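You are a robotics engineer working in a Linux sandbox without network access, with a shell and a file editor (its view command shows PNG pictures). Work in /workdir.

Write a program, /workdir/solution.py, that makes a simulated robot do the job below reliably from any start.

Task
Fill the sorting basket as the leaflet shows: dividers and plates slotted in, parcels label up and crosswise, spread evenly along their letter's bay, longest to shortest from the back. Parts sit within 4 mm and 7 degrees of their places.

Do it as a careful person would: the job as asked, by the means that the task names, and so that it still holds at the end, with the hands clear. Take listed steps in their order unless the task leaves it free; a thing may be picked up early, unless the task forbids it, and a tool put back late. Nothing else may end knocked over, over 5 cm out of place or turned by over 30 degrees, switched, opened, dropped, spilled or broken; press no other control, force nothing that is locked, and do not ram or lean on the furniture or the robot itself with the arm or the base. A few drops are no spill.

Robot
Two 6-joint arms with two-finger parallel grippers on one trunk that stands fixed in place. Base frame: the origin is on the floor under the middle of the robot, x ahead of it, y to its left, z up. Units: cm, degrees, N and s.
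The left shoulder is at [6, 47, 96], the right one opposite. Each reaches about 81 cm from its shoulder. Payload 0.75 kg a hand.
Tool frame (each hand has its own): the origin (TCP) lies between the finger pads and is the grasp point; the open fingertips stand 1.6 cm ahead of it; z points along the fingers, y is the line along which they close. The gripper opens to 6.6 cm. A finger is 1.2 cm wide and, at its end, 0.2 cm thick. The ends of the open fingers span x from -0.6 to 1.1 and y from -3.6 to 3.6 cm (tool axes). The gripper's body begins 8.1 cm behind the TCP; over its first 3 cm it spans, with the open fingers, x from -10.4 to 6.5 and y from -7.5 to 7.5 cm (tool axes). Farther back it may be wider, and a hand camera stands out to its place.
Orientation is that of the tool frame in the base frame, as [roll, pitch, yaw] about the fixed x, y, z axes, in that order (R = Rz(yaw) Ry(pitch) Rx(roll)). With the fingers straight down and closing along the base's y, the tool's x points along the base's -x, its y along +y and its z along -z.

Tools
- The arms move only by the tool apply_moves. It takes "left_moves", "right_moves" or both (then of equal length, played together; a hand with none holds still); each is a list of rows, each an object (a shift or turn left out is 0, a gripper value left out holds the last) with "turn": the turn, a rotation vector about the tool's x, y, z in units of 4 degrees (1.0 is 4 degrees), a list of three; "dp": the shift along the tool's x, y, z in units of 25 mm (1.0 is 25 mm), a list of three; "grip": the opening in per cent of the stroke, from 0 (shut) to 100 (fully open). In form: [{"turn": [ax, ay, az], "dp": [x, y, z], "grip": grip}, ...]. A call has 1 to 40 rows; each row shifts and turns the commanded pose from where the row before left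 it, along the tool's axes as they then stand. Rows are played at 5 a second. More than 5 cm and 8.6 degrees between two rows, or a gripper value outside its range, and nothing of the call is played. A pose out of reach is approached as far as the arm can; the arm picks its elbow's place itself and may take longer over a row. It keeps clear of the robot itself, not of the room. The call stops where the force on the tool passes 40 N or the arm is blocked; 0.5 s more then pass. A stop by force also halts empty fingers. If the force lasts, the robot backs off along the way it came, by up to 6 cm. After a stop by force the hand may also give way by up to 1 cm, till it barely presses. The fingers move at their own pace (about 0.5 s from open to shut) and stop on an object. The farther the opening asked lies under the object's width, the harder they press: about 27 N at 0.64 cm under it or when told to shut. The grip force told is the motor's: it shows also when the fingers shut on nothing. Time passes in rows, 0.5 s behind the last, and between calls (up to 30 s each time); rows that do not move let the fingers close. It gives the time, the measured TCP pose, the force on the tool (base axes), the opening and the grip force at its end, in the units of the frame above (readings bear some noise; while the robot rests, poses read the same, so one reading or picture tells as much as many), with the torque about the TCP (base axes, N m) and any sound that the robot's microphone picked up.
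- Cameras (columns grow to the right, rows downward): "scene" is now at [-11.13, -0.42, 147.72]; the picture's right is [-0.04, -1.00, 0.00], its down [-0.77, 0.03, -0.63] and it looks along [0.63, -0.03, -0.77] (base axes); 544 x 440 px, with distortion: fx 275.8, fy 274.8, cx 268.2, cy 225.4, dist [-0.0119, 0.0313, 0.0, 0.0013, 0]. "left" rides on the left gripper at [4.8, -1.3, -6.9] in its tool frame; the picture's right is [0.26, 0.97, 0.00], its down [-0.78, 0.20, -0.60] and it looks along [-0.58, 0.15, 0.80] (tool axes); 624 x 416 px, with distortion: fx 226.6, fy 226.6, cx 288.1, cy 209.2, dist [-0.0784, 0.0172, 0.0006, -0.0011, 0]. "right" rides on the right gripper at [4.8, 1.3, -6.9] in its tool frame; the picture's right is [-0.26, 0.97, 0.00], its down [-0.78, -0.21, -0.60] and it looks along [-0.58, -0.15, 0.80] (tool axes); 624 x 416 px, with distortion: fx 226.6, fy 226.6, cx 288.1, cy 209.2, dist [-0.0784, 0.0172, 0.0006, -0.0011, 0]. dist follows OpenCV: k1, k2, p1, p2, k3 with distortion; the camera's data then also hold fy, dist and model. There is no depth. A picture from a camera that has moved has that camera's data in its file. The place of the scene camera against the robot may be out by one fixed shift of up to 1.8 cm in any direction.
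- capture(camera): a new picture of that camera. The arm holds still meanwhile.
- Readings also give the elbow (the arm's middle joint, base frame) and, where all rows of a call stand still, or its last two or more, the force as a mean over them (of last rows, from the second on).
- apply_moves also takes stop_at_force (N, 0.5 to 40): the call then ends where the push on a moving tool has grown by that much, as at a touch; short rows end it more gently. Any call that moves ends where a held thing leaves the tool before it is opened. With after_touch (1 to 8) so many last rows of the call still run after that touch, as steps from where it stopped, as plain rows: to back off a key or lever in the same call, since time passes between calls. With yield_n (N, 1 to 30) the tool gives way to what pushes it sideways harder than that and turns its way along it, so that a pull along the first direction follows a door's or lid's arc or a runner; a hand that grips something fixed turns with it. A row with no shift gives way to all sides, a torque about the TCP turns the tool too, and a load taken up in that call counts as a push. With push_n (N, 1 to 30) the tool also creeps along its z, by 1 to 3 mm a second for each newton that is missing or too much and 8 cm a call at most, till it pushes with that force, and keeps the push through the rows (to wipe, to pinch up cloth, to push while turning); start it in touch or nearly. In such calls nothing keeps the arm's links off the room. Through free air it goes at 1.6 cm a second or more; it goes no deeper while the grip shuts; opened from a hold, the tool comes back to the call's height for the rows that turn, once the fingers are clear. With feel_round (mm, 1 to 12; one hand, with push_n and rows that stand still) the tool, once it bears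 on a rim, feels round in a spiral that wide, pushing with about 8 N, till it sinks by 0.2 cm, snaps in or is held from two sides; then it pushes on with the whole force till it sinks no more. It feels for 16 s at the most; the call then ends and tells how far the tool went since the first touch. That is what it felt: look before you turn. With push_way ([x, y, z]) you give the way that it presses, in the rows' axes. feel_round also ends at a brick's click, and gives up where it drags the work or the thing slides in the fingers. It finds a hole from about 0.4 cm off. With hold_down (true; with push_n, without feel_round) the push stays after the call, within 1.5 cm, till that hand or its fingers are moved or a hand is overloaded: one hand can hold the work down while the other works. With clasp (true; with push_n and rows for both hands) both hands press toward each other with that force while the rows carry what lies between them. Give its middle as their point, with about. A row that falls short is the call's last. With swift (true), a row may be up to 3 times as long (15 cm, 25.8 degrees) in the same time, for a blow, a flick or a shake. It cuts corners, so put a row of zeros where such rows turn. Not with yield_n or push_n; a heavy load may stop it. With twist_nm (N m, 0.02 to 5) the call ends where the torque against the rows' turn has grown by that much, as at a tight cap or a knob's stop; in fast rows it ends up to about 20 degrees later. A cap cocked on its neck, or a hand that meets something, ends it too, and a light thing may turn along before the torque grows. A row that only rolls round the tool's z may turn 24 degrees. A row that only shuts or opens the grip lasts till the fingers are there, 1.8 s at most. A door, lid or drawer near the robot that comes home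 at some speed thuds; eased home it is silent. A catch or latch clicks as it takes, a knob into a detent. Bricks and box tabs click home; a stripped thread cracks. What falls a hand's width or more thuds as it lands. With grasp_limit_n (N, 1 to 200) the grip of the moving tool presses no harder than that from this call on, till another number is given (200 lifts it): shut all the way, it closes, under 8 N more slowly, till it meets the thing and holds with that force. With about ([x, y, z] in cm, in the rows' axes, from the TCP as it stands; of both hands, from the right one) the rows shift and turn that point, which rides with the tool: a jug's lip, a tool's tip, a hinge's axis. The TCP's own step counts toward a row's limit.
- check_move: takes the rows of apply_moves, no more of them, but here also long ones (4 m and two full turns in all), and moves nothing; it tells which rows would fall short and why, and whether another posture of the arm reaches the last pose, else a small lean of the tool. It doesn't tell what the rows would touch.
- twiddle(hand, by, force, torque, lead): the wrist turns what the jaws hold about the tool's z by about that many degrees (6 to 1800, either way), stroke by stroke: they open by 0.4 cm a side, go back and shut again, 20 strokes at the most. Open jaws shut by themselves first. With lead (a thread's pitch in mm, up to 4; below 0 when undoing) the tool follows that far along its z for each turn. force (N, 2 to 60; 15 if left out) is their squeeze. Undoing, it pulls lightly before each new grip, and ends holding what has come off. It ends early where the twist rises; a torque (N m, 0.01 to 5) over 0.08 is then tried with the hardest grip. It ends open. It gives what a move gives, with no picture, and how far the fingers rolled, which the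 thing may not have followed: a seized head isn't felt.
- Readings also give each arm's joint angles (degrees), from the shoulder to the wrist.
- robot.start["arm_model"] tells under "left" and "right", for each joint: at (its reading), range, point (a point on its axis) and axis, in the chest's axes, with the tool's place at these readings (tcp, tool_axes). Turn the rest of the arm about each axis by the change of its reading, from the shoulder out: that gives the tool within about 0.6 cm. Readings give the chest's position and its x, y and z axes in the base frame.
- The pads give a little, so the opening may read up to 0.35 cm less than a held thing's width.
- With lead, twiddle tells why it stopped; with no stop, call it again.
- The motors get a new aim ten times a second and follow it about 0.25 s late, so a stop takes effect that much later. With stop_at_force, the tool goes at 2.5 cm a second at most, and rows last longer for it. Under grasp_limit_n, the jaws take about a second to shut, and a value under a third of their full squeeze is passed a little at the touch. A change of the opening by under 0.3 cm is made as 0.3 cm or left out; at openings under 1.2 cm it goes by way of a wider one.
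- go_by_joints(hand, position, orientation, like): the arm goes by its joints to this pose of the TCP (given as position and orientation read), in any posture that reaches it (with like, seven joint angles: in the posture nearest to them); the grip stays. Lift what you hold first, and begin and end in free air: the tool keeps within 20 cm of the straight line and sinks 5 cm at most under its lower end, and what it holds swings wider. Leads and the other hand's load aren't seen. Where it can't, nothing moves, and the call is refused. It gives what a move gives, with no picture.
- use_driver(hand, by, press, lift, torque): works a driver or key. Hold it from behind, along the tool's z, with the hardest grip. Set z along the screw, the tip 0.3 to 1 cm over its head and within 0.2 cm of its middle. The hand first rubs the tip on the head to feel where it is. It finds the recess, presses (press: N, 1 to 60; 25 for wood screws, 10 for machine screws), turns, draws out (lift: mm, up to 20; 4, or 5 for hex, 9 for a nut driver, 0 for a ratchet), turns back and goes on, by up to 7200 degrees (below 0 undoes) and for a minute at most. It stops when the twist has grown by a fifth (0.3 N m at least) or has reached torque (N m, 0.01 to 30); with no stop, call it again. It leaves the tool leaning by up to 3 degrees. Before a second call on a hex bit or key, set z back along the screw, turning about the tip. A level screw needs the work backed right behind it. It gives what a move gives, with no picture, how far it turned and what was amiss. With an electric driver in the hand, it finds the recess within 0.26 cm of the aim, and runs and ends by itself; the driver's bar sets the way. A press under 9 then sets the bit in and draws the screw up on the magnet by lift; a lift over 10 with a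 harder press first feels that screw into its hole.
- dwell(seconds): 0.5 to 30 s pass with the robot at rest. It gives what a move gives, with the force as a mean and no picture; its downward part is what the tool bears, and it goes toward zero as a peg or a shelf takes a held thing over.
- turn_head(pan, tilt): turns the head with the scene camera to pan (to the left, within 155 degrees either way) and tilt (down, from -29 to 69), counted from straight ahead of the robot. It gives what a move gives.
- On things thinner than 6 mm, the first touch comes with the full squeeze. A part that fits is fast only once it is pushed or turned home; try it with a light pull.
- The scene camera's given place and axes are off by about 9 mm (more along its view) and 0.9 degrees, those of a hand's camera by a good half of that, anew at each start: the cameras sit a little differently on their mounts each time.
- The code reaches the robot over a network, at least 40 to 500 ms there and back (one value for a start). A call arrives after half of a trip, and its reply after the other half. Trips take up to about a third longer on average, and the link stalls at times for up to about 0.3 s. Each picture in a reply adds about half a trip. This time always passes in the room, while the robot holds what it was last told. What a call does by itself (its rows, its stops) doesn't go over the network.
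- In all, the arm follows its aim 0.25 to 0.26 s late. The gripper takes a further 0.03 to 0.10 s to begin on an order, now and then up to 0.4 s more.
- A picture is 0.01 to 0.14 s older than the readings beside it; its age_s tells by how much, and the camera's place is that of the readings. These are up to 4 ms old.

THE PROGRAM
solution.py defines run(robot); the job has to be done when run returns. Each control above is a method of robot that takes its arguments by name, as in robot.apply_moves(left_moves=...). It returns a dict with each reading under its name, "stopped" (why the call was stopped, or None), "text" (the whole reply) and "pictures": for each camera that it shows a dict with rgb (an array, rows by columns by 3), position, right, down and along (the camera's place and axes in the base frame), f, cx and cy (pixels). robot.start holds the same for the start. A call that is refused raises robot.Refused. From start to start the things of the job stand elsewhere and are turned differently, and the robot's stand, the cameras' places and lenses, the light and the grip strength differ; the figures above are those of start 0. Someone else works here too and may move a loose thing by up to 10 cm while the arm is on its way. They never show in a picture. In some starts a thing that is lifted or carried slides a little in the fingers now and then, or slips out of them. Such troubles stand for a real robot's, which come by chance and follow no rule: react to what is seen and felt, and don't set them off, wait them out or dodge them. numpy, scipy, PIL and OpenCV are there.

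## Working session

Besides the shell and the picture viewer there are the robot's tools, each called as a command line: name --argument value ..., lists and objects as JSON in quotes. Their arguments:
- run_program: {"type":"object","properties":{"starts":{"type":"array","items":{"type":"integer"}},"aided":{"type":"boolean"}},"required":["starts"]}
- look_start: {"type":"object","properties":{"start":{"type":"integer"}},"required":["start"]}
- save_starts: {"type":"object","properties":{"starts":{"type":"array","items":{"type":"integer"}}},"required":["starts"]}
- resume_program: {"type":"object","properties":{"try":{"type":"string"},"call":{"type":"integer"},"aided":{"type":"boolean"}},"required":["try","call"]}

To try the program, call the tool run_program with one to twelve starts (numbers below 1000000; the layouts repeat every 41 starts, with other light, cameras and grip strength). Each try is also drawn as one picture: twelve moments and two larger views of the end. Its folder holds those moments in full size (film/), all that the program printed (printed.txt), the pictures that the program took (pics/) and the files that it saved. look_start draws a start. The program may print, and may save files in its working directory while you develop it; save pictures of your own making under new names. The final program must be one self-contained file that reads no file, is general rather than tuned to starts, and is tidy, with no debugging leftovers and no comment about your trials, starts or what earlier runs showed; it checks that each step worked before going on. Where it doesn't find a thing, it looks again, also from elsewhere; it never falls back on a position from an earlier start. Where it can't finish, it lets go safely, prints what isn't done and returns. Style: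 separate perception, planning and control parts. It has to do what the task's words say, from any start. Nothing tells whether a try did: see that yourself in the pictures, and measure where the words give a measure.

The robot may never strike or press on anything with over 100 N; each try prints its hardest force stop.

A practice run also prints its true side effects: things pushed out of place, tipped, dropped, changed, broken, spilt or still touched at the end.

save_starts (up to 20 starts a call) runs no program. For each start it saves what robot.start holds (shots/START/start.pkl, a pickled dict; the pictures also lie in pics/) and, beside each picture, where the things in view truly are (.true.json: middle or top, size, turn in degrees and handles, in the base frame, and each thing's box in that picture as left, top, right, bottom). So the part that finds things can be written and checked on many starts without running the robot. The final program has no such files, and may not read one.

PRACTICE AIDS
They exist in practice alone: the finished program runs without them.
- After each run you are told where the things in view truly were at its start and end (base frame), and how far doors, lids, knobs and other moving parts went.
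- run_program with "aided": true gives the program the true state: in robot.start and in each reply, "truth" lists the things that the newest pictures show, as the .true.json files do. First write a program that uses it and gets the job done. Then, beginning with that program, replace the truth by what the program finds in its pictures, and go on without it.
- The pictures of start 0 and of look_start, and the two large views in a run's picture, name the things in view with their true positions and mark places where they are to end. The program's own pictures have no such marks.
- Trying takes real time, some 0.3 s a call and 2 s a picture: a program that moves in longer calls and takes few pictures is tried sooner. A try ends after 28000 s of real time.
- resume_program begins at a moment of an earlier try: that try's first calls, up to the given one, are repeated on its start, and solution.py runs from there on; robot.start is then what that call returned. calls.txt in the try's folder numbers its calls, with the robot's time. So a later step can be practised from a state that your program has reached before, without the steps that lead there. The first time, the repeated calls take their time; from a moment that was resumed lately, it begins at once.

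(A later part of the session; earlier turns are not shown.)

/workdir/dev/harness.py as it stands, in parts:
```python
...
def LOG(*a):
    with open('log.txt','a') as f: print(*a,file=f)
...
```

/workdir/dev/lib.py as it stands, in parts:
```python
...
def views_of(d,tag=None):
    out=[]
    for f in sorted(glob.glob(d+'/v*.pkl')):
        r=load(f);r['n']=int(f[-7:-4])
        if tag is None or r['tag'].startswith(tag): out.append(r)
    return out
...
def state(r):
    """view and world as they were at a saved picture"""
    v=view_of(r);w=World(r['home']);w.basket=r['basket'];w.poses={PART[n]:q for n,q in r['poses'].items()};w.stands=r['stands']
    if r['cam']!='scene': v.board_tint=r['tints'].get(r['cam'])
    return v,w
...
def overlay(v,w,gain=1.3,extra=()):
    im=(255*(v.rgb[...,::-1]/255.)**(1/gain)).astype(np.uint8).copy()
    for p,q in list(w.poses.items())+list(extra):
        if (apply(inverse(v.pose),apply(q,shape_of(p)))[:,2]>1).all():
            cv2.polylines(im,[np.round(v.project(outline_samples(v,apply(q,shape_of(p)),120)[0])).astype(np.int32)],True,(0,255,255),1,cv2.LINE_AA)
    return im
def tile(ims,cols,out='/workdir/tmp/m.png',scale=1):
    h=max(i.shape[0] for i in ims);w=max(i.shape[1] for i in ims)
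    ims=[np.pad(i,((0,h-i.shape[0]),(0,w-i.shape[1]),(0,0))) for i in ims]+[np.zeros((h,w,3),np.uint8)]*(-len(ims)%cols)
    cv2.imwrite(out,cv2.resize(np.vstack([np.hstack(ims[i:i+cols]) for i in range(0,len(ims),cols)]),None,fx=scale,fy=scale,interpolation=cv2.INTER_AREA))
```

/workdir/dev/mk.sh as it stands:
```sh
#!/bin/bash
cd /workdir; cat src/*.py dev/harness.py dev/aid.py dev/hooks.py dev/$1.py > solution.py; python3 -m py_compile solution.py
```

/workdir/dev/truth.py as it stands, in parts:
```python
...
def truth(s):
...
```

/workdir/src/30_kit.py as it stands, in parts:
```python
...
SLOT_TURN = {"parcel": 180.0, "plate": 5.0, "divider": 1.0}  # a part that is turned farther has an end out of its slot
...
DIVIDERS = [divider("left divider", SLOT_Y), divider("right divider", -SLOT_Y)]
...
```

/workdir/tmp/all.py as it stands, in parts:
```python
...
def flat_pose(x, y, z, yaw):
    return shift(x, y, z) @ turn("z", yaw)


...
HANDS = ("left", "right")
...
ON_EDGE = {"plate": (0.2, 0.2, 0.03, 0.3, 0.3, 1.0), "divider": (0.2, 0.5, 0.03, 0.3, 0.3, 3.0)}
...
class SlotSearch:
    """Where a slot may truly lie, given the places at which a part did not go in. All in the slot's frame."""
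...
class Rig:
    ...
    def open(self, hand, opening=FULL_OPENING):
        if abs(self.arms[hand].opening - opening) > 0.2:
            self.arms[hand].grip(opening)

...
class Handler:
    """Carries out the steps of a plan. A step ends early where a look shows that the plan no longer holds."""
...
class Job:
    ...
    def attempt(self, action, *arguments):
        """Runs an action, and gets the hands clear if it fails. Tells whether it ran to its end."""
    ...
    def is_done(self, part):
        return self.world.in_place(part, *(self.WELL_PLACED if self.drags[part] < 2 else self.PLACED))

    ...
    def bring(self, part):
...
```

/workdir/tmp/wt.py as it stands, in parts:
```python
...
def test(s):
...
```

```bash
cd /workdir && cat > tmp/fr.py <<'E'
import glob,re,sys,numpy as np
np.set_printoptions(precision=2,suppress=True,linewidth=200)
E=[];D=[];M=[]
for d in sorted(sum([glob.glob('runs/%s*_start*'%a) for a in sys.argv[1:]],[])):
    last={};first={};rev=0
    for l in open(d+'/log.txt'):
        rev+=l.startswith('review')
        m=re.match(r'  v(\d+) RESULT (\w+) parcel \+(\d) \[(.*?)\] truth-est \[(.*?)\]',l)
        if m:
            e=np.array(m[4].split(),float);t=np.array(m[5].split(),float);last[m[2]]=(np.array([e[1],-e[0]]),t[:2],int(m[1]),e[3])
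            if not rev: first[m[2]]=last[m[2]]
    if len(last)<10: continue
    mean=np.mean([v[1] for v in last.values()],axis=0)
    worst=max(last,key=lambda k:np.hypot(*last[k][0]))
    print(d[5:],'mean truth-est',mean,worst,'est %.2f'%np.hypot(*last[worst][0]),'was %.2f'%np.hypot(*first[worst][0]),'true~ %.2f'%np.hypot(*(last[worst][0]+last[worst][1]-mean)),'max true~ %.2f'%max(np.hypot(*(v[0]+v[1]-mean)) for v in last.values()),'maxang %.1f'%max(abs(v[3]) for v in last.values()))
    E+=[v[1]-mean for v in last.values()];D+=[np.hypot(*v[0]) for v in last.values()];M.append(mean)
print('scatter',np.std(E,axis=0),'mean',np.mean(M,axis=0),np.std(M,axis=0),'est pct',np.percentile(D,[50,90,97,100]))
E
python3 tmp/fr.py 030 032 037 040 042
```

```text
030_start113 mean truth-est [-0.01 -0.01] wide est 0.18 was 0.04 true~ 0.24 max true~ 0.24 maxang 2.2
030_start120 mean truth-est [0.01 0.04] tiny est 0.21 was 0.15 true~ 0.20 max true~ 0.22 maxang 1.0
030_start127 mean truth-est [-0.03 -0.01] long est 0.24 was 0.16 true~ 0.26 max true~ 0.26 maxang 1.8
030_start133 mean truth-est [-0.07 -0.05] long est 0.22 was 0.15 true~ 0.24 max true~ 0.24 maxang 0.6
030_start57 mean truth-est [-0.02  0.03] thick est 0.21 was 0.13 true~ 0.25 max true~ 0.25 maxang 2.1
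030_start72 mean truth-est [ 0.   -0.02] thick est 0.23 was 0.18 true~ 0.27 max true~ 0.27 maxang 0.9
032_start60 mean truth-est [0.03 0.06] tiny est 0.22 was 0.20 true~ 0.17 max true~ 0.20 maxang 1.8
032_start64 mean truth-est [ 0.01 -0.03] slim est 0.20 was 0.18 true~ 0.15 max true~ 0.22 maxang 1.3
032_start65 mean truth-est [-0.03 -0.  ] slim est 0.16 was 0.15 true~ 0.14 max true~ 0.18 maxang 3.2
032_start66 mean truth-est [ 0.01 -0.05] stubby est 0.21 was 0.16 true~ 0.16 max true~ 0.19 maxang 2.3
032_start69 mean truth-est [0.12 0.02] stubby est 0.26 was 0.19 true~ 0.18 max true~ 0.20 maxang 1.3
032_start80 mean truth-est [-0.05 -0.04] tiny est 0.21 was 0.17 true~ 0.20 max true~ 0.20 maxang 2.0
037_start71 mean truth-est [-0.01 -0.06] thick est 0.20 was 0.08 true~ 0.22 max true~ 0.22 maxang 2.8
037_start73 mean truth-est [ 0.04 -0.06] thick est 0.34 was 0.19 true~ 0.28 max true~ 0.32 maxang 1.7
037_start74 mean truth-est [ 0.03 -0.04] wide est 0.34 was 0.10 true~ 0.28 max true~ 0.32 maxang 1.3
037_start76 mean truth-est [0.03 0.  ] square est 0.42 was 0.13 true~ 0.36 max true~ 0.36 maxang 3.0
037_start77 mean truth-est [-0.01 -0.11] thick est 0.22 was 0.16 true~ 0.23 max true~ 0.23 maxang 2.6
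037_start78 mean truth-est [ 0.13 -0.08] slim est 0.25 was 0.19 true~ 0.22 max true~ 0.32 maxang 2.1
040_start42 mean truth-est [-0.05  0.  ] flat est 0.30 was 0.16 true~ 0.24 max true~ 0.24 maxang 1.7
040_start43 mean truth-est [0.07 0.  ] tiny est 0.18 was 0.17 true~ 0.16 max true~ 0.22 maxang 1.9
040_start44 mean truth-est [ 0.03 -0.08] stubby est 0.19 was 0.20 true~ 0.25 max true~ 0.25 maxang 1.8
040_start46 mean truth-est [-0.02 -0.02] stubby est 0.28 was 0.07 true~ 0.23 max true~ 0.29 maxang 1.4
040_start49 mean truth-est [-0.   -0.04] stubby est 0.17 was 0.18 true~ 0.20 max true~ 0.20 maxang 1.0
040_start50 mean truth-est [-0.02 -0.06] stubby est 0.18 was 0.13 true~ 0.15 max true~ 0.15 maxang 0.9
042_start52 mean truth-est [ 0.01 -0.03] roll est 0.14 was 0.14 true~ 0.19 max true~ 0.21 maxang 2.2
042_start53 mean truth-est [-0.02 -0.01] wide est 0.25 was 0.20 true~ 0.20 max true~ 0.20 maxang 2.0
042_start54 mean truth-est [-0.02 -0.05] thick est 0.23 was 0.19 true~ 0.25 max true~ 0.25 maxang 2.2
042_start55 mean truth-est [ 0.05 -0.02] long est 0.21 was 0.19 true~ 0.28 max true~ 0.28 maxang 1.3
042_start56 mean truth-est [-0.02 -0.02] thick est 0.27 was 0.18 true~ 0.16 max true~ 0.24 maxang 1.9
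042_start61 mean truth-est [-0.01  0.01] thick est 0.16 was 0.14 true~ 0.15 max true~ 0.16 maxang 1.6
scatter [0.04 0.05] mean [ 0.01 -0.02] [0.04 0.04] est pct [0.11 0.21 0.26 0.42]
```

```bash
cd /workdir
cat > dev/e19.py <<'E'
def seed_of(S): return int(abs(S.start['left_position'][0])*1000+abs(S.start['right_position'][1])*77)
def experiment(J,S):
    LIMIT[0]=2000;rng=np.random.default_rng(seed_of(S)+3)
    any(J.attempt(J.prepare) for _ in range(3));w=J.world
    J.attempt(J.bring_basket_near,DIVIDERS)
    guess=SlotSearch.best_guess;seated=Handler._is_seated;bad=[None]
    SlotSearch.best_guess=lambda s: guess(s) if bad[0] is None else bad[0]
    def is_seated(s,*a):
        r=seated(s,*a)
        if bad[0] is not None: bad[0]=None;LOG('  FORCED');return True
        return r
    Handler._is_seated=is_seated
    for p in DIVIDERS:
        a,b=rng.permutation([rng.choice([-.85,.85]),rng.choice([0,0,0,.85])]);bad[0]=flat_pose(0,(a+b)/2,0,np.degrees((a-b)/24));LOG('BAD',a,b)
        J.bring(p);print(p.name,J.is_done(p))
    J.attempt(J.rig.park,*HANDS)
E
dev/mk.sh e19
```

```text
(no output)
```

run_program --starts '[1,12,14,20,9,4]' --aided true

```text
start 1: the program ran to its end; ended at 470 s after 219 calls; force stops 0; side effects: none; picture: runs/043_start1/film.png
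truly, at the start (base frame, cm): basket divider middle [45.0, -45.0, 79.7], turned -90.0 degrees; basket divider middle [45.0, -50.2, 79.7], turned -90.0 degrees; blue letter plate middle [50.0, -36.5, 78.5], turned -90.0 degrees; green letter plate middle [59.0, -36.5, 78.5], turned -90.0 degrees; yellow letter plate middle [54.5, -36.5, 78.5], turned -90.0 degrees; thick parcel middle [49.0, 28.5, 77.8], turned -84.0 degrees; flat parcel middle [40.5, -37.0, 76.7], turned -98.0 degrees; roll parcel middle [31.5, 17.5, 77.0], turned -78.0 degrees; tiny parcel middle [58.0, 17.0, 76.7], turned -100.0 degrees; long parcel middle [31.5, 28.5, 77.3], turned -95.0 degrees; short parcel middle [49.2, 17.8, 77.1], turned -86.0 degrees; slim parcel middle [40.1, 26.6, 76.8], turned -63.0 degrees; wide parcel middle [31.5, -37.0, 77.1], turned -83.0 degrees; square parcel middle [40.3, 18.5, 77.4], turned -94.0 degrees; stubby parcel middle [58.1, 25.0, 77.2], turned -81.0 degrees; sorting basket middle [46.2, -9.0, 82.2], turned -90.0 degrees
truly, at the end (base frame, cm): basket divider middle [40.7, -1.6, 80.1], turned -90.0 degrees; basket divider middle [40.8, -12.8, 80.1], turned -90.0 degrees; blue letter plate middle [50.0, -36.5, 78.5], turned -90.0 degrees; green letter plate middle [59.0, -36.5, 78.5], turned -90.0 degrees; yellow letter plate middle [54.5, -36.5, 78.5], turned -90.0 degrees; thick parcel middle [49.0, 28.5, 77.8], turned -84.0 degrees; flat parcel middle [40.5, -37.0, 76.7], turned -98.0 degrees; roll parcel middle [31.5, 17.5, 77.0], turned -78.0 degrees; tiny parcel middle [58.0, 17.0, 76.7], turned -100.0 degrees; long parcel middle [31.5, 28.5, 77.3], turned -95.0 degrees; short parcel middle [49.2, 17.8, 77.1], turned -86.0 degrees; slim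 parcel middle [40.1, 26.6, 76.8], turned -64.0 degrees; wide parcel middle [31.5, -37.0, 77.1], turned -83.0 degrees; square parcel middle [40.3, 18.5, 77.4], turned -94.0 degrees; stubby parcel middle [58.1, 25.0, 77.2], turned -81.0 degrees
truly, parts that move: right drawer of the table slides from 0 (shut) to 310 (open) mm: 0 at the start, 0 to 0 on the way, 0 at the end; left drawer of the table slides from 0 (shut) to 310 (open) mm: 0 at the start, 0 to 0 on the way, 0 at the end
left divider True
right divider True

start 12: the program ran to its end; ended at 380 s after 167 calls; force stops 0; side effects: none; picture: runs/043_start12/film.png
truly, at the start (base frame, cm): basket divider middle [40.0, -45.0, 79.7], turned -90.0 degrees; basket divider middle [40.0, -50.2, 79.7], turned -90.0 degrees; blue letter plate middle [45.0, -36.5, 78.5], turned -90.0 degrees; green letter plate middle [54.0, -36.5, 78.5], turned -90.0 degrees; yellow letter plate middle [49.5, -36.5, 78.5], turned -90.0 degrees; thick parcel middle [44.0, 28.5, 77.8], turned -84.0 degrees; flat parcel middle [35.5, -37.0, 76.7], turned -98.0 degrees; roll parcel middle [34.3, 24.7, 77.0], turned -177.0 degrees; tiny parcel middle [53.0, 17.0, 76.7], turned -100.0 degrees; long parcel middle [26.5, 28.5, 77.3], turned -95.0 degrees; short parcel middle [44.2, 17.8, 77.1], turned -86.0 degrees; slim parcel middle [35.0, 31.2, 76.8], turned 53.0 degrees; wide parcel middle [26.5, -37.0, 77.1], turned -83.0 degrees; square parcel middle [35.3, 18.5, 77.4], turned -94.0 degrees; stubby parcel middle [55.4, 25.9, 77.2], turned -164.0 degrees; sorting basket middle [41.2, -9.0, 82.2], turned -90.0 degrees
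truly, at the end (base frame, cm): basket divider middle [41.1, -3.3, 80.1], turned -90.0 degrees; basket divider middle [41.3, -14.5, 80.1], turned -90.0 degrees; blue letter plate middle [45.0, -36.5, 78.5], turned -90.0 degrees; green letter plate middle [54.0, -36.5, 78.5], turned -90.0 degrees; yellow letter plate middle [49.5, -36.5, 78.5], turned -90.0 degrees; thick parcel middle [44.0, 28.5, 77.8], turned -84.0 degrees; flat parcel middle [35.5, -37.0, 76.7], turned -98.0 degrees; roll parcel middle [34.3, 24.7, 77.0], turned -177.0 degrees; tiny parcel middle [53.0, 17.0, 76.7], turned -100.0 degrees; long parcel middle [26.5, 28.5, 77.3], turned -95.0 degrees; short parcel middle [44.2, 17.8, 77.1], turned -86.0 degrees; slim parcel middle [35.0, 31.2, 76.8], turned 53.0 degrees; wide parcel middle [26.5, -37.0, 77.1], turned -83.0 degrees; square parcel middle [35.3, 18.5, 77.4], turned -94.0 degrees; stubby parcel middle [55.4, 25.9, 77.2], turned -164.0 degrees
left divider True
right divider True

start 14: the program ran to its end; ended at 444 s after 221 calls; force stops 0; side effects: none; picture: runs/043_start14/film.png
truly, at the start (base frame, cm): basket divider middle [50.0, -35.0, 79.7], turned -90.0 degrees; basket divider middle [50.0, -40.2, 79.7], turned -90.0 degrees; blue letter plate middle [55.0, -26.5, 78.5], turned -90.0 degrees; green letter plate middle [64.0, -26.5, 78.5], turned -90.0 degrees; yellow letter plate middle [59.5, -26.5, 78.5], turned -90.0 degrees; thick parcel middle [54.0, 38.5, 77.8], turned -84.0 degrees; flat parcel middle [45.5, -27.0, 76.7], turned -98.0 degrees; roll parcel middle [36.5, 27.5, 77.0], turned -78.0 degrees; tiny parcel middle [63.0, 27.0, 76.7], turned -100.0 degrees; long parcel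 middle [36.5, 38.5, 77.3], turned -95.0 degrees; short parcel middle [54.2, 27.8, 77.1], turned -86.0 degrees; slim parcel middle [45.2, 39.5, 76.8], turned -104.0 degrees; wide parcel middle [36.5, -27.0, 77.1], turned -83.0 degrees; square parcel middle [45.3, 28.5, 77.4], turned -94.0 degrees; stubby parcel middle [65.6, 35.5, 77.2], turned 95.0 degrees; sorting basket middle [51.2, 1.0, 82.2], turned -90.0 degrees
truly, at the end (base frame, cm): basket divider middle [40.3, 4.6, 80.1], turned -90.0 degrees; basket divider middle [40.1, -6.7, 80.1], turned -90.0 degrees; blue letter plate middle [55.0, -26.5, 78.5], turned -90.0 degrees; green letter plate middle [64.0, -26.5, 78.5], turned -90.0 degrees; yellow letter plate middle [59.5, -26.5, 78.5], turned -90.0 degrees; thick parcel middle [54.0, 38.5, 77.8], turned -84.0 degrees; flat parcel middle [45.5, -27.0, 76.7], turned -98.0 degrees; roll parcel middle [36.5, 27.5, 77.0], turned -78.0 degrees; tiny parcel middle [63.0, 27.0, 76.7], turned -100.0 degrees; long parcel middle [36.5, 38.5, 77.3], turned -95.0 degrees; short parcel middle [54.2, 27.8, 77.1], turned -86.0 degrees; slim parcel middle [45.2, 39.5, 76.8], turned -104.0 degrees; wide parcel middle [36.5, -27.0, 77.1], turned -83.0 degrees; square parcel middle [45.3, 28.5, 77.4], turned -94.0 degrees; stubby parcel middle [65.6, 35.5, 77.2], turned 95.0 degrees
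truly, parts that move: right drawer of the table slides from 0 (shut) to 310 (open) mm: 0 at the start, 0 to 0 on the way, 0 at the end; left drawer of the table slides from 0 (shut) to 310 (open) mm: 0 at the start, 0 to 0 on the way, 0 at the end
left divider True
right divider True

start 20: the program ran to its end; ended at 317 s after 171 calls; force stops 0; side effects: none; picture: runs/043_start20/film.png
truly, at the start (base frame, cm): basket divider middle [40.0, -50.0, 79.7], turned -90.0 degrees; basket divider middle [40.0, -55.2, 79.7], turned -90.0 degrees; blue letter plate middle [45.0, -41.5, 78.5], turned -90.0 degrees; green letter plate middle [54.0, -41.5, 78.5], turned -90.0 degrees; yellow letter plate middle [49.5, -41.5, 78.5], turned -90.0 degrees; thick parcel middle [44.0, 23.5, 77.8], turned -84.0 degrees; flat parcel middle [35.5, -42.0, 76.7], turned -98.0 degrees; roll parcel middle [26.5, 12.5, 77.0], turned -78.0 degrees; tiny parcel middle [53.0, 12.0, 76.7], turned -100.0 degrees; long parcel middle [26.5, 23.5, 77.3], turned -95.0 degrees; short parcel middle [44.2, 12.8, 77.1], turned -86.0 degrees; slim parcel middle [35.5, 19.8, 76.8], turned 3.0 degrees; wide parcel middle [26.5, -42.0, 77.1], turned -83.0 degrees; square parcel middle [35.3, 13.5, 77.4], turned -94.0 degrees; sorting basket middle [41.2, -14.0, 82.2], turned -90.0 degrees; parcel kit board middle [40.0, -14.0, 76.9], turned -90.0 degrees
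truly, at the end (base frame, cm): basket divider middle [41.0, -8.5, 80.1], turned -90.0 degrees; basket divider middle [41.1, -19.8, 80.1], turned -90.0 degrees; blue letter plate middle [45.0, -41.5, 78.5], turned -90.0 degrees; green letter plate middle [54.0, -41.5, 78.5], turned -90.0 degrees; yellow letter plate middle [49.5, -41.5, 78.5], turned -90.0 degrees; thick parcel middle [44.0, 23.5, 77.8], turned -84.0 degrees; flat parcel middle [35.5, -42.0, 76.7], turned -98.0 degrees; roll parcel middle [26.5, 12.5, 77.0], turned -78.0 degrees; tiny parcel middle [53.0, 12.0, 76.7], turned -100.0 degrees; long parcel middle [26.5, 23.5, 77.3], turned -95.0 degrees; short parcel middle [44.2, 12.8, 77.1], turned -86.0 degrees; slim parcel middle [35.5, 19.8, 76.8], turned 3.0 degrees; wide parcel middle [26.5, -42.0, 77.1], turned -83.0 degrees; square parcel middle [35.3, 13.5, 77.4], turned -94.0 degrees; stubby parcel middle [54.8, 23.4, 77.2], turned -165.0 degrees; sorting basket middle [41.2, -14.1, 82.2], turned -90.0 degrees
left divider True
right divider True

start 9: the program ran to its end; ended at 468 s after 198 calls; force stops 0; side effects: none; picture: runs/043_start9/film.png
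truly, at the start (base frame, cm): basket divider middle [50.0, -30.0, 79.7], turned -90.0 degrees; basket divider middle [50.0, -35.2, 79.7], turned -90.0 degrees; blue letter plate middle [55.0, -21.5, 78.5], turned -90.0 degrees; green letter plate middle [64.0, -21.5, 78.5], turned -90.0 degrees; yellow letter plate middle [59.5, -21.5, 78.5], turned -90.0 degrees; thick parcel middle [54.0, 43.5, 77.8], turned -84.0 degrees; flat parcel middle [45.5, -22.0, 76.7], turned -98.0 degrees; roll parcel middle [36.5, 32.5, 77.0], turned -78.0 degrees; tiny parcel middle [59.7, 34.6, 76.7], turned 94.0 degrees; long parcel middle [36.5, 43.5, 77.3], turned -95.0 degrees; short parcel middle [54.2, 32.8, 77.1], turned -86.0 degrees; slim parcel middle [44.8, 47.9, 76.8], turned 42.0 degrees; wide parcel middle [36.5, -22.0, 77.1], turned -83.0 degrees; square parcel middle [45.3, 33.5, 77.4], turned -94.0 degrees; stubby parcel middle [66.1, 32.7, 77.2], turned 89.0 degrees; sorting basket middle [51.2, 6.0, 82.2], turned -90.0 degrees
truly, at the end (base frame, cm): basket divider middle [49.6, -25.8, 78.9], turned -90.0 degrees; basket divider middle [40.8, -1.7, 80.1], turned -90.0 degrees; blue letter plate middle [55.0, -21.4, 78.5], turned -90.0 degrees; green letter plate middle [64.0, -21.5, 78.5], turned -90.0 degrees; yellow letter plate middle [59.5, -21.4, 78.5], turned -90.0 degrees; thick parcel middle [54.0, 43.5, 77.8], turned -84.0 degrees; flat parcel middle [45.5, -22.0, 76.7], turned -98.0 degrees; roll parcel middle [36.5, 32.5, 77.0], turned -78.0 degrees; tiny parcel middle [59.7, 34.6, 76.7], turned 94.0 degrees; long parcel middle [36.5, 43.5, 77.3], turned -95.0 degrees; short parcel middle [54.2, 32.8, 77.1], turned -86.0 degrees; slim parcel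 middle [44.8, 47.9, 76.8], turned 42.0 degrees; wide parcel middle [36.5, -22.0, 77.1], turned -83.0 degrees; square parcel middle [45.3, 33.5, 77.4], turned -94.0 degrees; stubby parcel middle [66.1, 32.7, 77.2], turned 89.0 degrees
truly, parts that move: right drawer of the table slides from 0 (shut) to 310 (open) mm: 0 at the start, 0 to 0 on the way, 0 at the end; left drawer of the table slides from 0 (shut) to 310 (open) mm: 0 at the start, 0 to 0 on the way, 0 at the end
trouble: a move was stopped: stopped in row 4 (right hand): the held thing left the tool; the commanded pose is now the measured one
no way to bring the left divider to its place
left divider False
right divider True

start 4: the program ran to its end; ended at 555 s after 246 calls; force stops 0; side effects: none; picture: runs/043_start4/film.png
truly, at the start (base frame, cm): basket divider middle [60.0, -35.0, 79.7], turned -90.0 degrees; basket divider middle [60.0, -40.2, 79.7], turned -90.0 degrees; blue letter plate middle [65.0, -26.5, 78.5], turned -90.0 degrees; green letter plate middle [74.0, -26.5, 78.5], turned -90.0 degrees; yellow letter plate middle [69.5, -26.5, 78.5], turned -90.0 degrees; thick parcel middle [65.8, 39.9, 77.8], turned -116.0 degrees; flat parcel middle [55.5, -27.0, 76.7], turned -98.0 degrees; roll parcel middle [46.5, 27.5, 77.0], turned -78.0 degrees; long parcel middle [46.5, 38.5, 77.3], turned -95.0 degrees; short parcel middle [62.6, 27.2, 77.1], turned -74.0 degrees; slim parcel middle [56.6, 42.9, 76.8], turned 18.0 degrees; wide parcel middle [46.5, -27.0, 77.1], turned -83.0 degrees; square parcel middle [55.3, 28.5, 77.4], turned -94.0 degrees; stubby parcel middle [74.0, 36.9, 77.2], turned -111.0 degrees; sorting basket middle [61.2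, 1.0, 82.2], turned -90.0 degrees; parcel kit board middle [60.0, 1.0, 76.9], turned -90.0 degrees
truly, at the end (base frame, cm): basket divider middle [48.7, 4.5, 80.1], turned 90.0 degrees; basket divider middle [48.6, -6.6, 80.1], turned -90.0 degrees; blue letter plate middle [65.0, -26.5, 78.5], turned -90.0 degrees; green letter plate middle [74.0, -26.5, 78.5], turned -90.0 degrees; yellow letter plate middle [69.5, -26.5, 78.5], turned -90.0 degrees; thick parcel middle [65.8, 39.9, 77.8], turned -116.0 degrees; flat parcel middle [55.5, -27.0, 76.7], turned -98.0 degrees; roll parcel middle [46.5, 27.5, 77.0], turned -78.0 degrees; tiny parcel middle [73.0, 27.0, 76.7], turned -100.0 degrees; long parcel middle [46.5, 38.5, 77.3], turned -95.0 degrees; short parcel middle [62.6, 27.2, 77.1], turned -74.0 degrees; slim parcel middle [56.6, 42.9, 76.8], turned 18.0 degrees; wide parcel middle [46.5, -27.0, 77.1], turned -83.0 degrees; square parcel middle [55.3, 28.5, 77.4], turned -94.0 degrees; stubby parcel middle [74.0, 36.9, 77.2], turned -111.0 degrees
truly, parts that move: right drawer of the table slides from 0 (shut) to 310 (open) mm: 0 at the start, 0 to 0 on the way, 0 at the end; left drawer of the table slides from 0 (shut) to 310 (open) mm: 0 at the start, 0 to 0 on the way, 0 at the end
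left divider True
right divider True
```

```bash
cd /workdir && for s in 1 12 14 20 9 4; do echo "== $s"; grep -E 'BAD|FORCED|peck|SEATED|seated|EXC|SEARCH|RESULT|pick|DRAW|confirm' runs/043_start$s/log.txt | cut -c1-130 ; done
```

```text
== 1
BAD 0.85 -0.85
 pick right axis y pad [-2.   0.   1.9] lean 0 tip 0 at [ 44.77 -44.97  79.7 ]
  v42 confirm moved 0.20 0 truth-est [-0.07  0.09 -0.  ] yaw -0 tilt 0 (est tilt 0)
  NOT SEATED [ 0.07  0.1  -0.05 -0.08 -0.09  4.32] right
  FORCED
  v45 RESULT left divider +0 [ 0.    0.01 -0.    4.25] truth-est [-0.    0.01  0.  ] yaw 1 tilt 0 (est tilt 0)
 pick right axis y pad [-2.   0.   1.9] lean 0 tip 0 at [40.25 -1.51 80.1 ]
  v46 confirm moved 0.04 0 truth-est [-0.01 -0.03 -0.  ] yaw 1 tilt 0 (est tilt 0)
  seated [-0.04  0.22 -0.05  0.32 -0.26  0.18] right
  v49 RESULT left divider +0 [-0.  0.  0.  0.] truth-est [-0.    0.06 -0.  ] yaw -0 tilt 0 (est tilt 0)
BAD 0.0 0.85
 pick right axis y pad [0.  0.  1.9] lean 0 tip 0 at [ 44.76 -50.31  79.69]
  v50 confirm moved 0.01 0 truth-est [-0.05  0.04  0.01] yaw -0 tilt 0 (est tilt 0)
  NOT SEATED [ 0.09  0.5  -0.04  0.1  -0.18 -2.19] right
  FORCED
  v53 RESULT right divider +0 [ 0.    0.47 -0.   -2.33] truth-est [0.08 0.02 0.  ] yaw 0 tilt 0 (est tilt 0)
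 pick right axis y pad [0.  0.  1.9] lean 0 tip 0 at [ 40.3  -12.21  80.1 ]
  v54 confirm moved 0.02 0 truth-est [0.1  0.01 0.  ] yaw 0 tilt 0 (est tilt 0)
  seated [ 0.01 -0.04 -0.08  0.08 -0.1   0.23] right
  v57 RESULT right divider +0 [0. 0. 0. 0.] truth-est [ 0.1  -0.14 -0.  ] yaw -0 tilt 0 (est tilt 0)
== 12
BAD 0.0 -0.85
 pick right axis y pad [0.  0.  1.9] lean 0 tip 0 at [ 39.86 -44.74  79.72]
  v26 confirm moved 0.15 0 truth-est [ 0.02  0.1  -0.02] yaw -0 tilt 0 (est tilt 0)
  NOT SEATED [-0.16 -0.51 -0.06 -0.39  0.15  2.16] right
  FORCED
  v29 RESULT left divider +0 [ 0.   -0.51  0.    2.43] truth-est [-0.11  0.07 -0.  ] yaw -0 tilt 0 (est tilt 0)
 pick right axis y pad [0.  0.  1.9] lean 0 tip 0 at [41.09 -3.76 80.1 ]
  v30 confirm moved 0.09 0 truth-est [-0.08 -0.02 -0.  ] yaw 0 tilt 0 (est tilt 0)
  seated [-0.1  -0.11 -0.21 -0.05  0.2  -0.08] right
  v33 RESULT left divider +0 [0. 0. 0. 0.] truth-est [-0.09  0.11 -0.  ] yaw -0 tilt 0 (est tilt 0)
BAD -0.85 0.0
 pick right axis y pad [0.  0.  1.9] lean 0 tip 0 at [ 39.89 -50.03  79.71]
  v34 confirm moved 0.03 0 truth-est [-0.01  0.07 -0.01] yaw -0 tilt 0 (est tilt 0)
  NOT SEATED [ 0.04 -0.48 -0.06  0.03  0.08 -2.13] right
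  FORCED
  v37 RESULT right divider +0 [ 0.   -0.49  0.   -1.96] truth-est [ 0.06  0.03 -0.  ] yaw -0 tilt 0 (est tilt 0)
 pick right axis y pad [0.  0.  1.9] lean 0 tip 0 at [ 41.12 -14.82  80.1 ]
  v38 confirm moved 0.01 0 truth-est [ 0.07  0.03 -0.  ] yaw 0 tilt 0 (est tilt 0)
  seated [ 0.06 -0.02 -0.07 -0.19  0.06  0.11] right
  v41 RESULT right divider +0 [0. 0. 0. 0.] truth-est [ 0.09  0.01 -0.  ] yaw 0 tilt 0 (est tilt 0)
== 14
BAD 0.0 -0.85
 pick right axis y pad [-4.   0.   1.9] lean 20 tip 0 at [ 50.13 -34.6   79.72]
  v42 confirm moved 0.07 0 truth-est [ 0.11 -0.07 -0.02] yaw -0 tilt 0 (est tilt 0)
  NOT SEATED [-0.07 -0.33  0.04  0.08 -0.15  2.22] right
  FORCED
  v45 RESULT left divider +0 [-0.   -0.4  -0.    1.66] truth-est [-0.06 -0.06  0.  ] yaw 0 tilt 0 (est tilt 0)
 pick left axis y pad [0.  0.  1.9] lean 0 tip 0 at [40.22  4.48 80.1 ]
  v46 confirm moved 0.05 0 truth-est [-0.12 -0.05  0.  ] yaw 0 tilt 0 (est tilt 0)
  seated [ 0.08  0.03 -0.07 -0.04 -0.1   0.04] left
  v49 RESULT left divider +0 [-0.  0.  0.  0.] truth-est [-0.02  0.04 -0.  ] yaw 0 tilt 0 (est tilt 0)
BAD -0.85 0.85
 pick right axis y pad [0.  0.  1.9] lean 0 tip 0 at [ 50.21 -39.85  79.68]
  v50 confirm moved 0.07 0 truth-est [0.08 0.12 0.02] yaw -0 tilt 0 (est tilt 0)
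  NOT SEATED [-0.04 -0.01  0.2   0.18 -0.19 -4.08] right
  FORCED
  v53 RESULT right divider +0 [ 0.   -0.13  0.   -4.17] truth-est [ 0.    0.11 -0.  ] yaw 0 tilt 0 (est tilt 0)
 pick right axis y pad [0.  0.  1.9] lean 0 tip 0 at [40.34 -6.39 80.1 ]
  v54 confirm moved 0.02 0 truth-est [ 0.    0.13 -0.  ] yaw 0 tilt 0 (est tilt 0)
  seated [-0.17 -0.04 -0.02  0.17 -0.11  0.09] right
  v57 RESULT right divider +0 [ 0. -0.  0.  0.] truth-est [-0.21 -0.09 -0.  ] yaw 0 tilt 0 (est tilt 0)
== 20
BAD -0.85 0.0
 pick right axis y pad [0.  0.  1.9] lean 0 tip 0 at [ 39.18 -50.16  79.7 ]
  v26 confirm moved 0.23 0 truth-est [-0.02  0.12 -0.  ] yaw -0 tilt 0 (est tilt 0)
  NOT SEATED [-0.17 -0.43  0.   -0.02  0.06 -2.19] right
  FORCED
  v29 RESULT left divider +0 [ 0.   -0.51  0.   -2.05] truth-est [-0.24  0.04 -0.  ] yaw 0 tilt 0 (est tilt 0)
 pick right axis y pad [0.  0.  1.9] lean 0 tip 0 at [40.85 -9.23 80.1 ]
  v30 confirm moved 0.02 0 truth-est [-0.22  0.04 -0.  ] yaw 0 tilt 0 (est tilt 0)
  seated [-0.06  0.02  0.09  0.09  0.12  0.03] right
  v33 RESULT left divider +0 [0. 0. 0. 0.] truth-est [-0.23  0.07 -0.  ] yaw -0 tilt 0 (est tilt 0)
BAD 0.85 0.0
 pick right axis y pad [0.  0.  1.9] lean 0 tip 0 at [ 39.08 -55.51  79.7 ]
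  v34 confirm moved 0.02 0 truth-est [ 0.02  0.05 -0.  ] yaw -0 tilt 0 (est tilt 0)
  NOT SEATED [-0.05  0.5  -0.07  0.13 -0.09  2.22] right
  FORCED
  v37 RESULT right divider +0 [ 0.    0.4  -0.    2.19] truth-est [-0.05  0.08  0.  ] yaw -0 tilt 0 (est tilt 0)
 pick right axis y pad [0.  0.  1.9] lean 0 tip 0 at [ 40.74 -19.47  80.1 ]
  v38 confirm moved 0.03 0 truth-est [-0.04  0.05  0.  ] yaw -0 tilt 0 (est tilt 0)
  seated [-0.12 -0.05 -0.13  0.14 -0.13 -0.01] right
  v41 RESULT right divider +0 [0. 0. 0. 0.] truth-est [-0.14 -0.12 -0.  ] yaw -0 tilt 0 (est tilt 0)
== 9
BAD 0.0 0.85
 pick right axis y pad [-4.   0.   1.9] lean 40 tip 0 at [ 49.15 -30.37  79.71]
  v42 confirm moved 0.02 0 truth-est [ 0.02 -0.09 -0.01] yaw -0 tilt 0 (est tilt 0)
  EXC Trouble('a move was stopped: stopped in row 4 (right hand): the held thing left the tool; the commanded pose is now the meas
  SEARCH left divider [ 48.23 -24.63  91.81] t=348 real 358 call 129 v45
  SEARCHED [ 51.1  -24.93  76.    89.99  -0.36  -0.38] truth-est [-2.29 -1.31  2.9 ] yaw 0 tilt 40 (est tilt 90) t=367 real 370 ca
  EXC NoWay('no way to bring the left divider to its place')
BAD 0.85 0.0
 pick right axis y pad [-2.   0.   1.9] lean 0 tip 0 at [ 49.12 -35.77  79.7 ]
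  v48 confirm moved 0.04 0 truth-est [0.02 0.08 0.  ] yaw -0 tilt 0 (est tilt 0)
  NOT SEATED [-0.    0.41  0.    0.33  0.13  2.01] right
  FORCED
  v51 RESULT right divider +0 [ 0.    0.3  -0.    1.82] truth-est [-0.03  0.04  0.  ] yaw 0 tilt 0 (est tilt 0)
 pick right axis y pad [-2.   0.   1.9] lean 0 tip 0 at [40.23 -1.72 80.1 ]
  v52 confirm moved 0.13 0 truth-est [-0.1  -0.07  0.  ] yaw 1 tilt 0 (est tilt 0)
  seated [-0.    0.05 -0.01  0.19  0.03  0.11] right
  v55 RESULT right divider +0 [0. 0. 0. 0.] truth-est [-0.1 -0.1 -0. ] yaw 0 tilt 0 (est tilt 0)
== 4
BAD -0.85 0.0
 pick right axis y pad [2.  0.  1.9] lean 40 tip 0 at [ 61.02 -34.25  79.7 ]
  v42 confirm moved 0.21 0 truth-est [-0.24 -0.04 -0.  ] yaw -180 tilt 0 (est tilt 0)
  NOT SEATED [-0.1  -0.63 -0.09 -0.41  0.16 -2.3 ] left
  FORCED
  v47 RESULT left divider +0 [-0.   -0.55  0.   -2.08] truth-est [ 0.11 -0.05 -0.  ] yaw -1 tilt 0 (est tilt 0)
 pick left axis y pad [-2.   0.   1.9] lean 10 tip 0 at [48.72  4.78 80.1 ]
  v48 confirm moved 0.04 0 truth-est [ 0.11 -0.01 -0.  ] yaw -0 tilt 0 (est tilt 0)
  seated [-0.05 -0.13  0.01 -0.25  0.1  -0.06] left
  v51 RESULT left divider +0 [0. 0. 0. 0.] truth-est [ 0.09 -0.08 -0.  ] yaw 0 tilt 0 (est tilt 0)
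BAD 0.0 -0.85
 pick right axis y pad [-2.   0.   1.9] lean 10 tip 0 at [ 60.8  -39.43  79.7 ]
  v52 confirm moved 0.07 0 truth-est [0.01 0.07 0.  ] yaw -0 tilt 0 (est tilt 0)
  NOT SEATED [-0.02 -0.42 -0.09  0.34  0.03  2.02] right
  FORCED
  v55 RESULT right divider +0 [ 0.   -0.47  0.    1.92] truth-est [ 0.08 -0.02 -0.  ] yaw 0 tilt 0 (est tilt 0)
 pick right axis y pad [-2.   0.   1.9] lean 10 tip 0 at [48.82 -6.35 80.1 ]
  v56 confirm moved 0.01 0 truth-est [ 0.07 -0.02 -0.  ] yaw 0 tilt 0 (est tilt 0)
  seated [ 0.02  0.03 -0.02  0.04 -0.03 -0.07] right
  v59 RESULT right divider +0 [0. 0. 0. 0.] truth-est [ 0.09 -0.02 -0.  ] yaw 0 tilt 0 (est tilt 0)
```

```bash
cd /workdir
cp -r src src_043; sed -n 95,148p src/20_robot.py; cat > tmp/fd.py <<'E'
from lib import *
ims=[]
for d,tag in (('043_start9','search'),('041_start1','search'),('041_start2','search')):
    R=[r for r in views_of('/workdir/runs/'+d,tag) if r['cam']!='scene'][:3]
    for r in R:
        v,w=state(r);print(d,r['n'],r['cam'],[t for t in r['truth'] if 'divider' in t['name'] and t['tilt']>9])
        ims.append(overlay(v,w))
tile(ims,3)
E
PYTHONPATH=dev:$PYTHONPATH python3 tmp/fd.py
```

```text
    frames, sign = link_frames(hand, joints), -SIDE[hand]
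    moments = np.zeros(np.shape(joints))
    for link, (mass, x, z) in enumerate(LINK_MASSES, start=1):
        centre = (frames[link] @ [x, 0, z, 1])[..., :3]
        for joint in range(link + 1):
            axis = frames[joint][..., :3, 1] if joint in (1, 2, 4) else sign * frames[joint][..., :3, 2]
            moments[..., joint] += mass * (np.cross(centre - frames[joint][..., :3, 3], [0, 0, -1]) * axis).sum(-1)
    return moments


def body_boxes(hand):
    """Boxes round the gripper's rail, camera, camera stalk, motor, rear housing and wrist, in the tool frame."""
    near, far = sorted((-0.3 * SIDE[hand], -2.7 * SIDE[hand]))
    return np.array([[(-2.1, -7.7, -9.8), (2.1, 7.7, -7.4)], [(4.2, near, -9.3), (6.4, far, -7.2)],
                     [(1.0, near, -11.0), (5.5, far, -8.6)], [(-6.0, -2.3, -13.7), (1.5, 2.3, -9.0)],
                     [(-11.5, -2.3, -13.7), (-6.0, 2.3, -9.7)], [(-2.8, -2.8, -23.0), (2.8, 2.8, -13.7)]])


def finger_section(z):
    return [np.interp(z, FINGER[:, 0], FINGER[:, k]) for k in (1, 2, 3)]


def finger_points(opening):
    """Points on the edges of both fingers, for one opening or for many."""
    z = np.r_[np.arange(-7.4, 0, 0.8), np.arange(0, FINGERTIP + 0.1, 0.4)]
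    low, high, outside = finger_section(z)
    edges = ((low, 0 * z), (high, 0 * z), (low, outside), (high, outside), ((low + high) / 2, outside))
    points = np.vstack([np.column_stack([x, y, z]) for x, y in edges])
    points = points + np.multiply.outer(opening, [[0, 0.5, 0]])
    return np.concatenate([points, points * [1, -1, 1]], axis=-2)


BODY_POINTS = {hand: np.vstack([box_edges(low, high, 0.8 if high[2] > -13 else 2.0) for low, high in body_boxes(hand)])
               for hand in HANDS}


def gripper_points(hand, opening):
    fingers = finger_points(opening)
    body = np.broadcast_to(BODY_POINTS[hand], fingers.shape[:-2] + BODY_POINTS[hand].shape)
    return np.concatenate([fingers, body], axis=-2)


def gripper_distance(hand, points, narrowest, widest):
    """The distance of points in the tool frame from a gripper whose fingers move between two openings."""
    x, y, z = np.moveaxis(points, -1, 0)
    low, high, outside = finger_section(z)
    beyond = np.stack([np.maximum(low - x, x - high), np.maximum(narrowest / 2 - abs(y), abs(y) - widest / 2 - outside),
                       np.maximum(FINGER[0, 0] - z, z - FINGERTIP)])
    distance = 0.93 * np.linalg.norm(np.maximum(beyond, 0), axis=0)
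    for box in body_boxes(hand):
        distance = np.minimum(distance, box_distance(points, *box))
    return distance


043_start9 45 right [{'name': 'basket divider', 'centre': [49.6, -25.8, 78.9], 'size': [0.4, 27.2, 7.8], 'yaw': -90.0, 'tilt': 40, 'foot_top_z': [75.8, 82.0]}]
043_start9 46 right [{'name': 'basket divider', 'centre': [49.6, -25.8, 78.9], 'size': [0.4, 27.2, 7.8], 'yaw': -90.0, 'tilt': 40, 'foot_top_z': [75.8, 82.0]}]
043_start9 47 right [{'name': 'basket divider', 'centre': [49.6, -25.8, 78.9], 'size': [0.4, 27.2, 7.8], 'yaw': -90.0, 'tilt': 40, 'foot_top_z': [75.8, 82.0]}]
```

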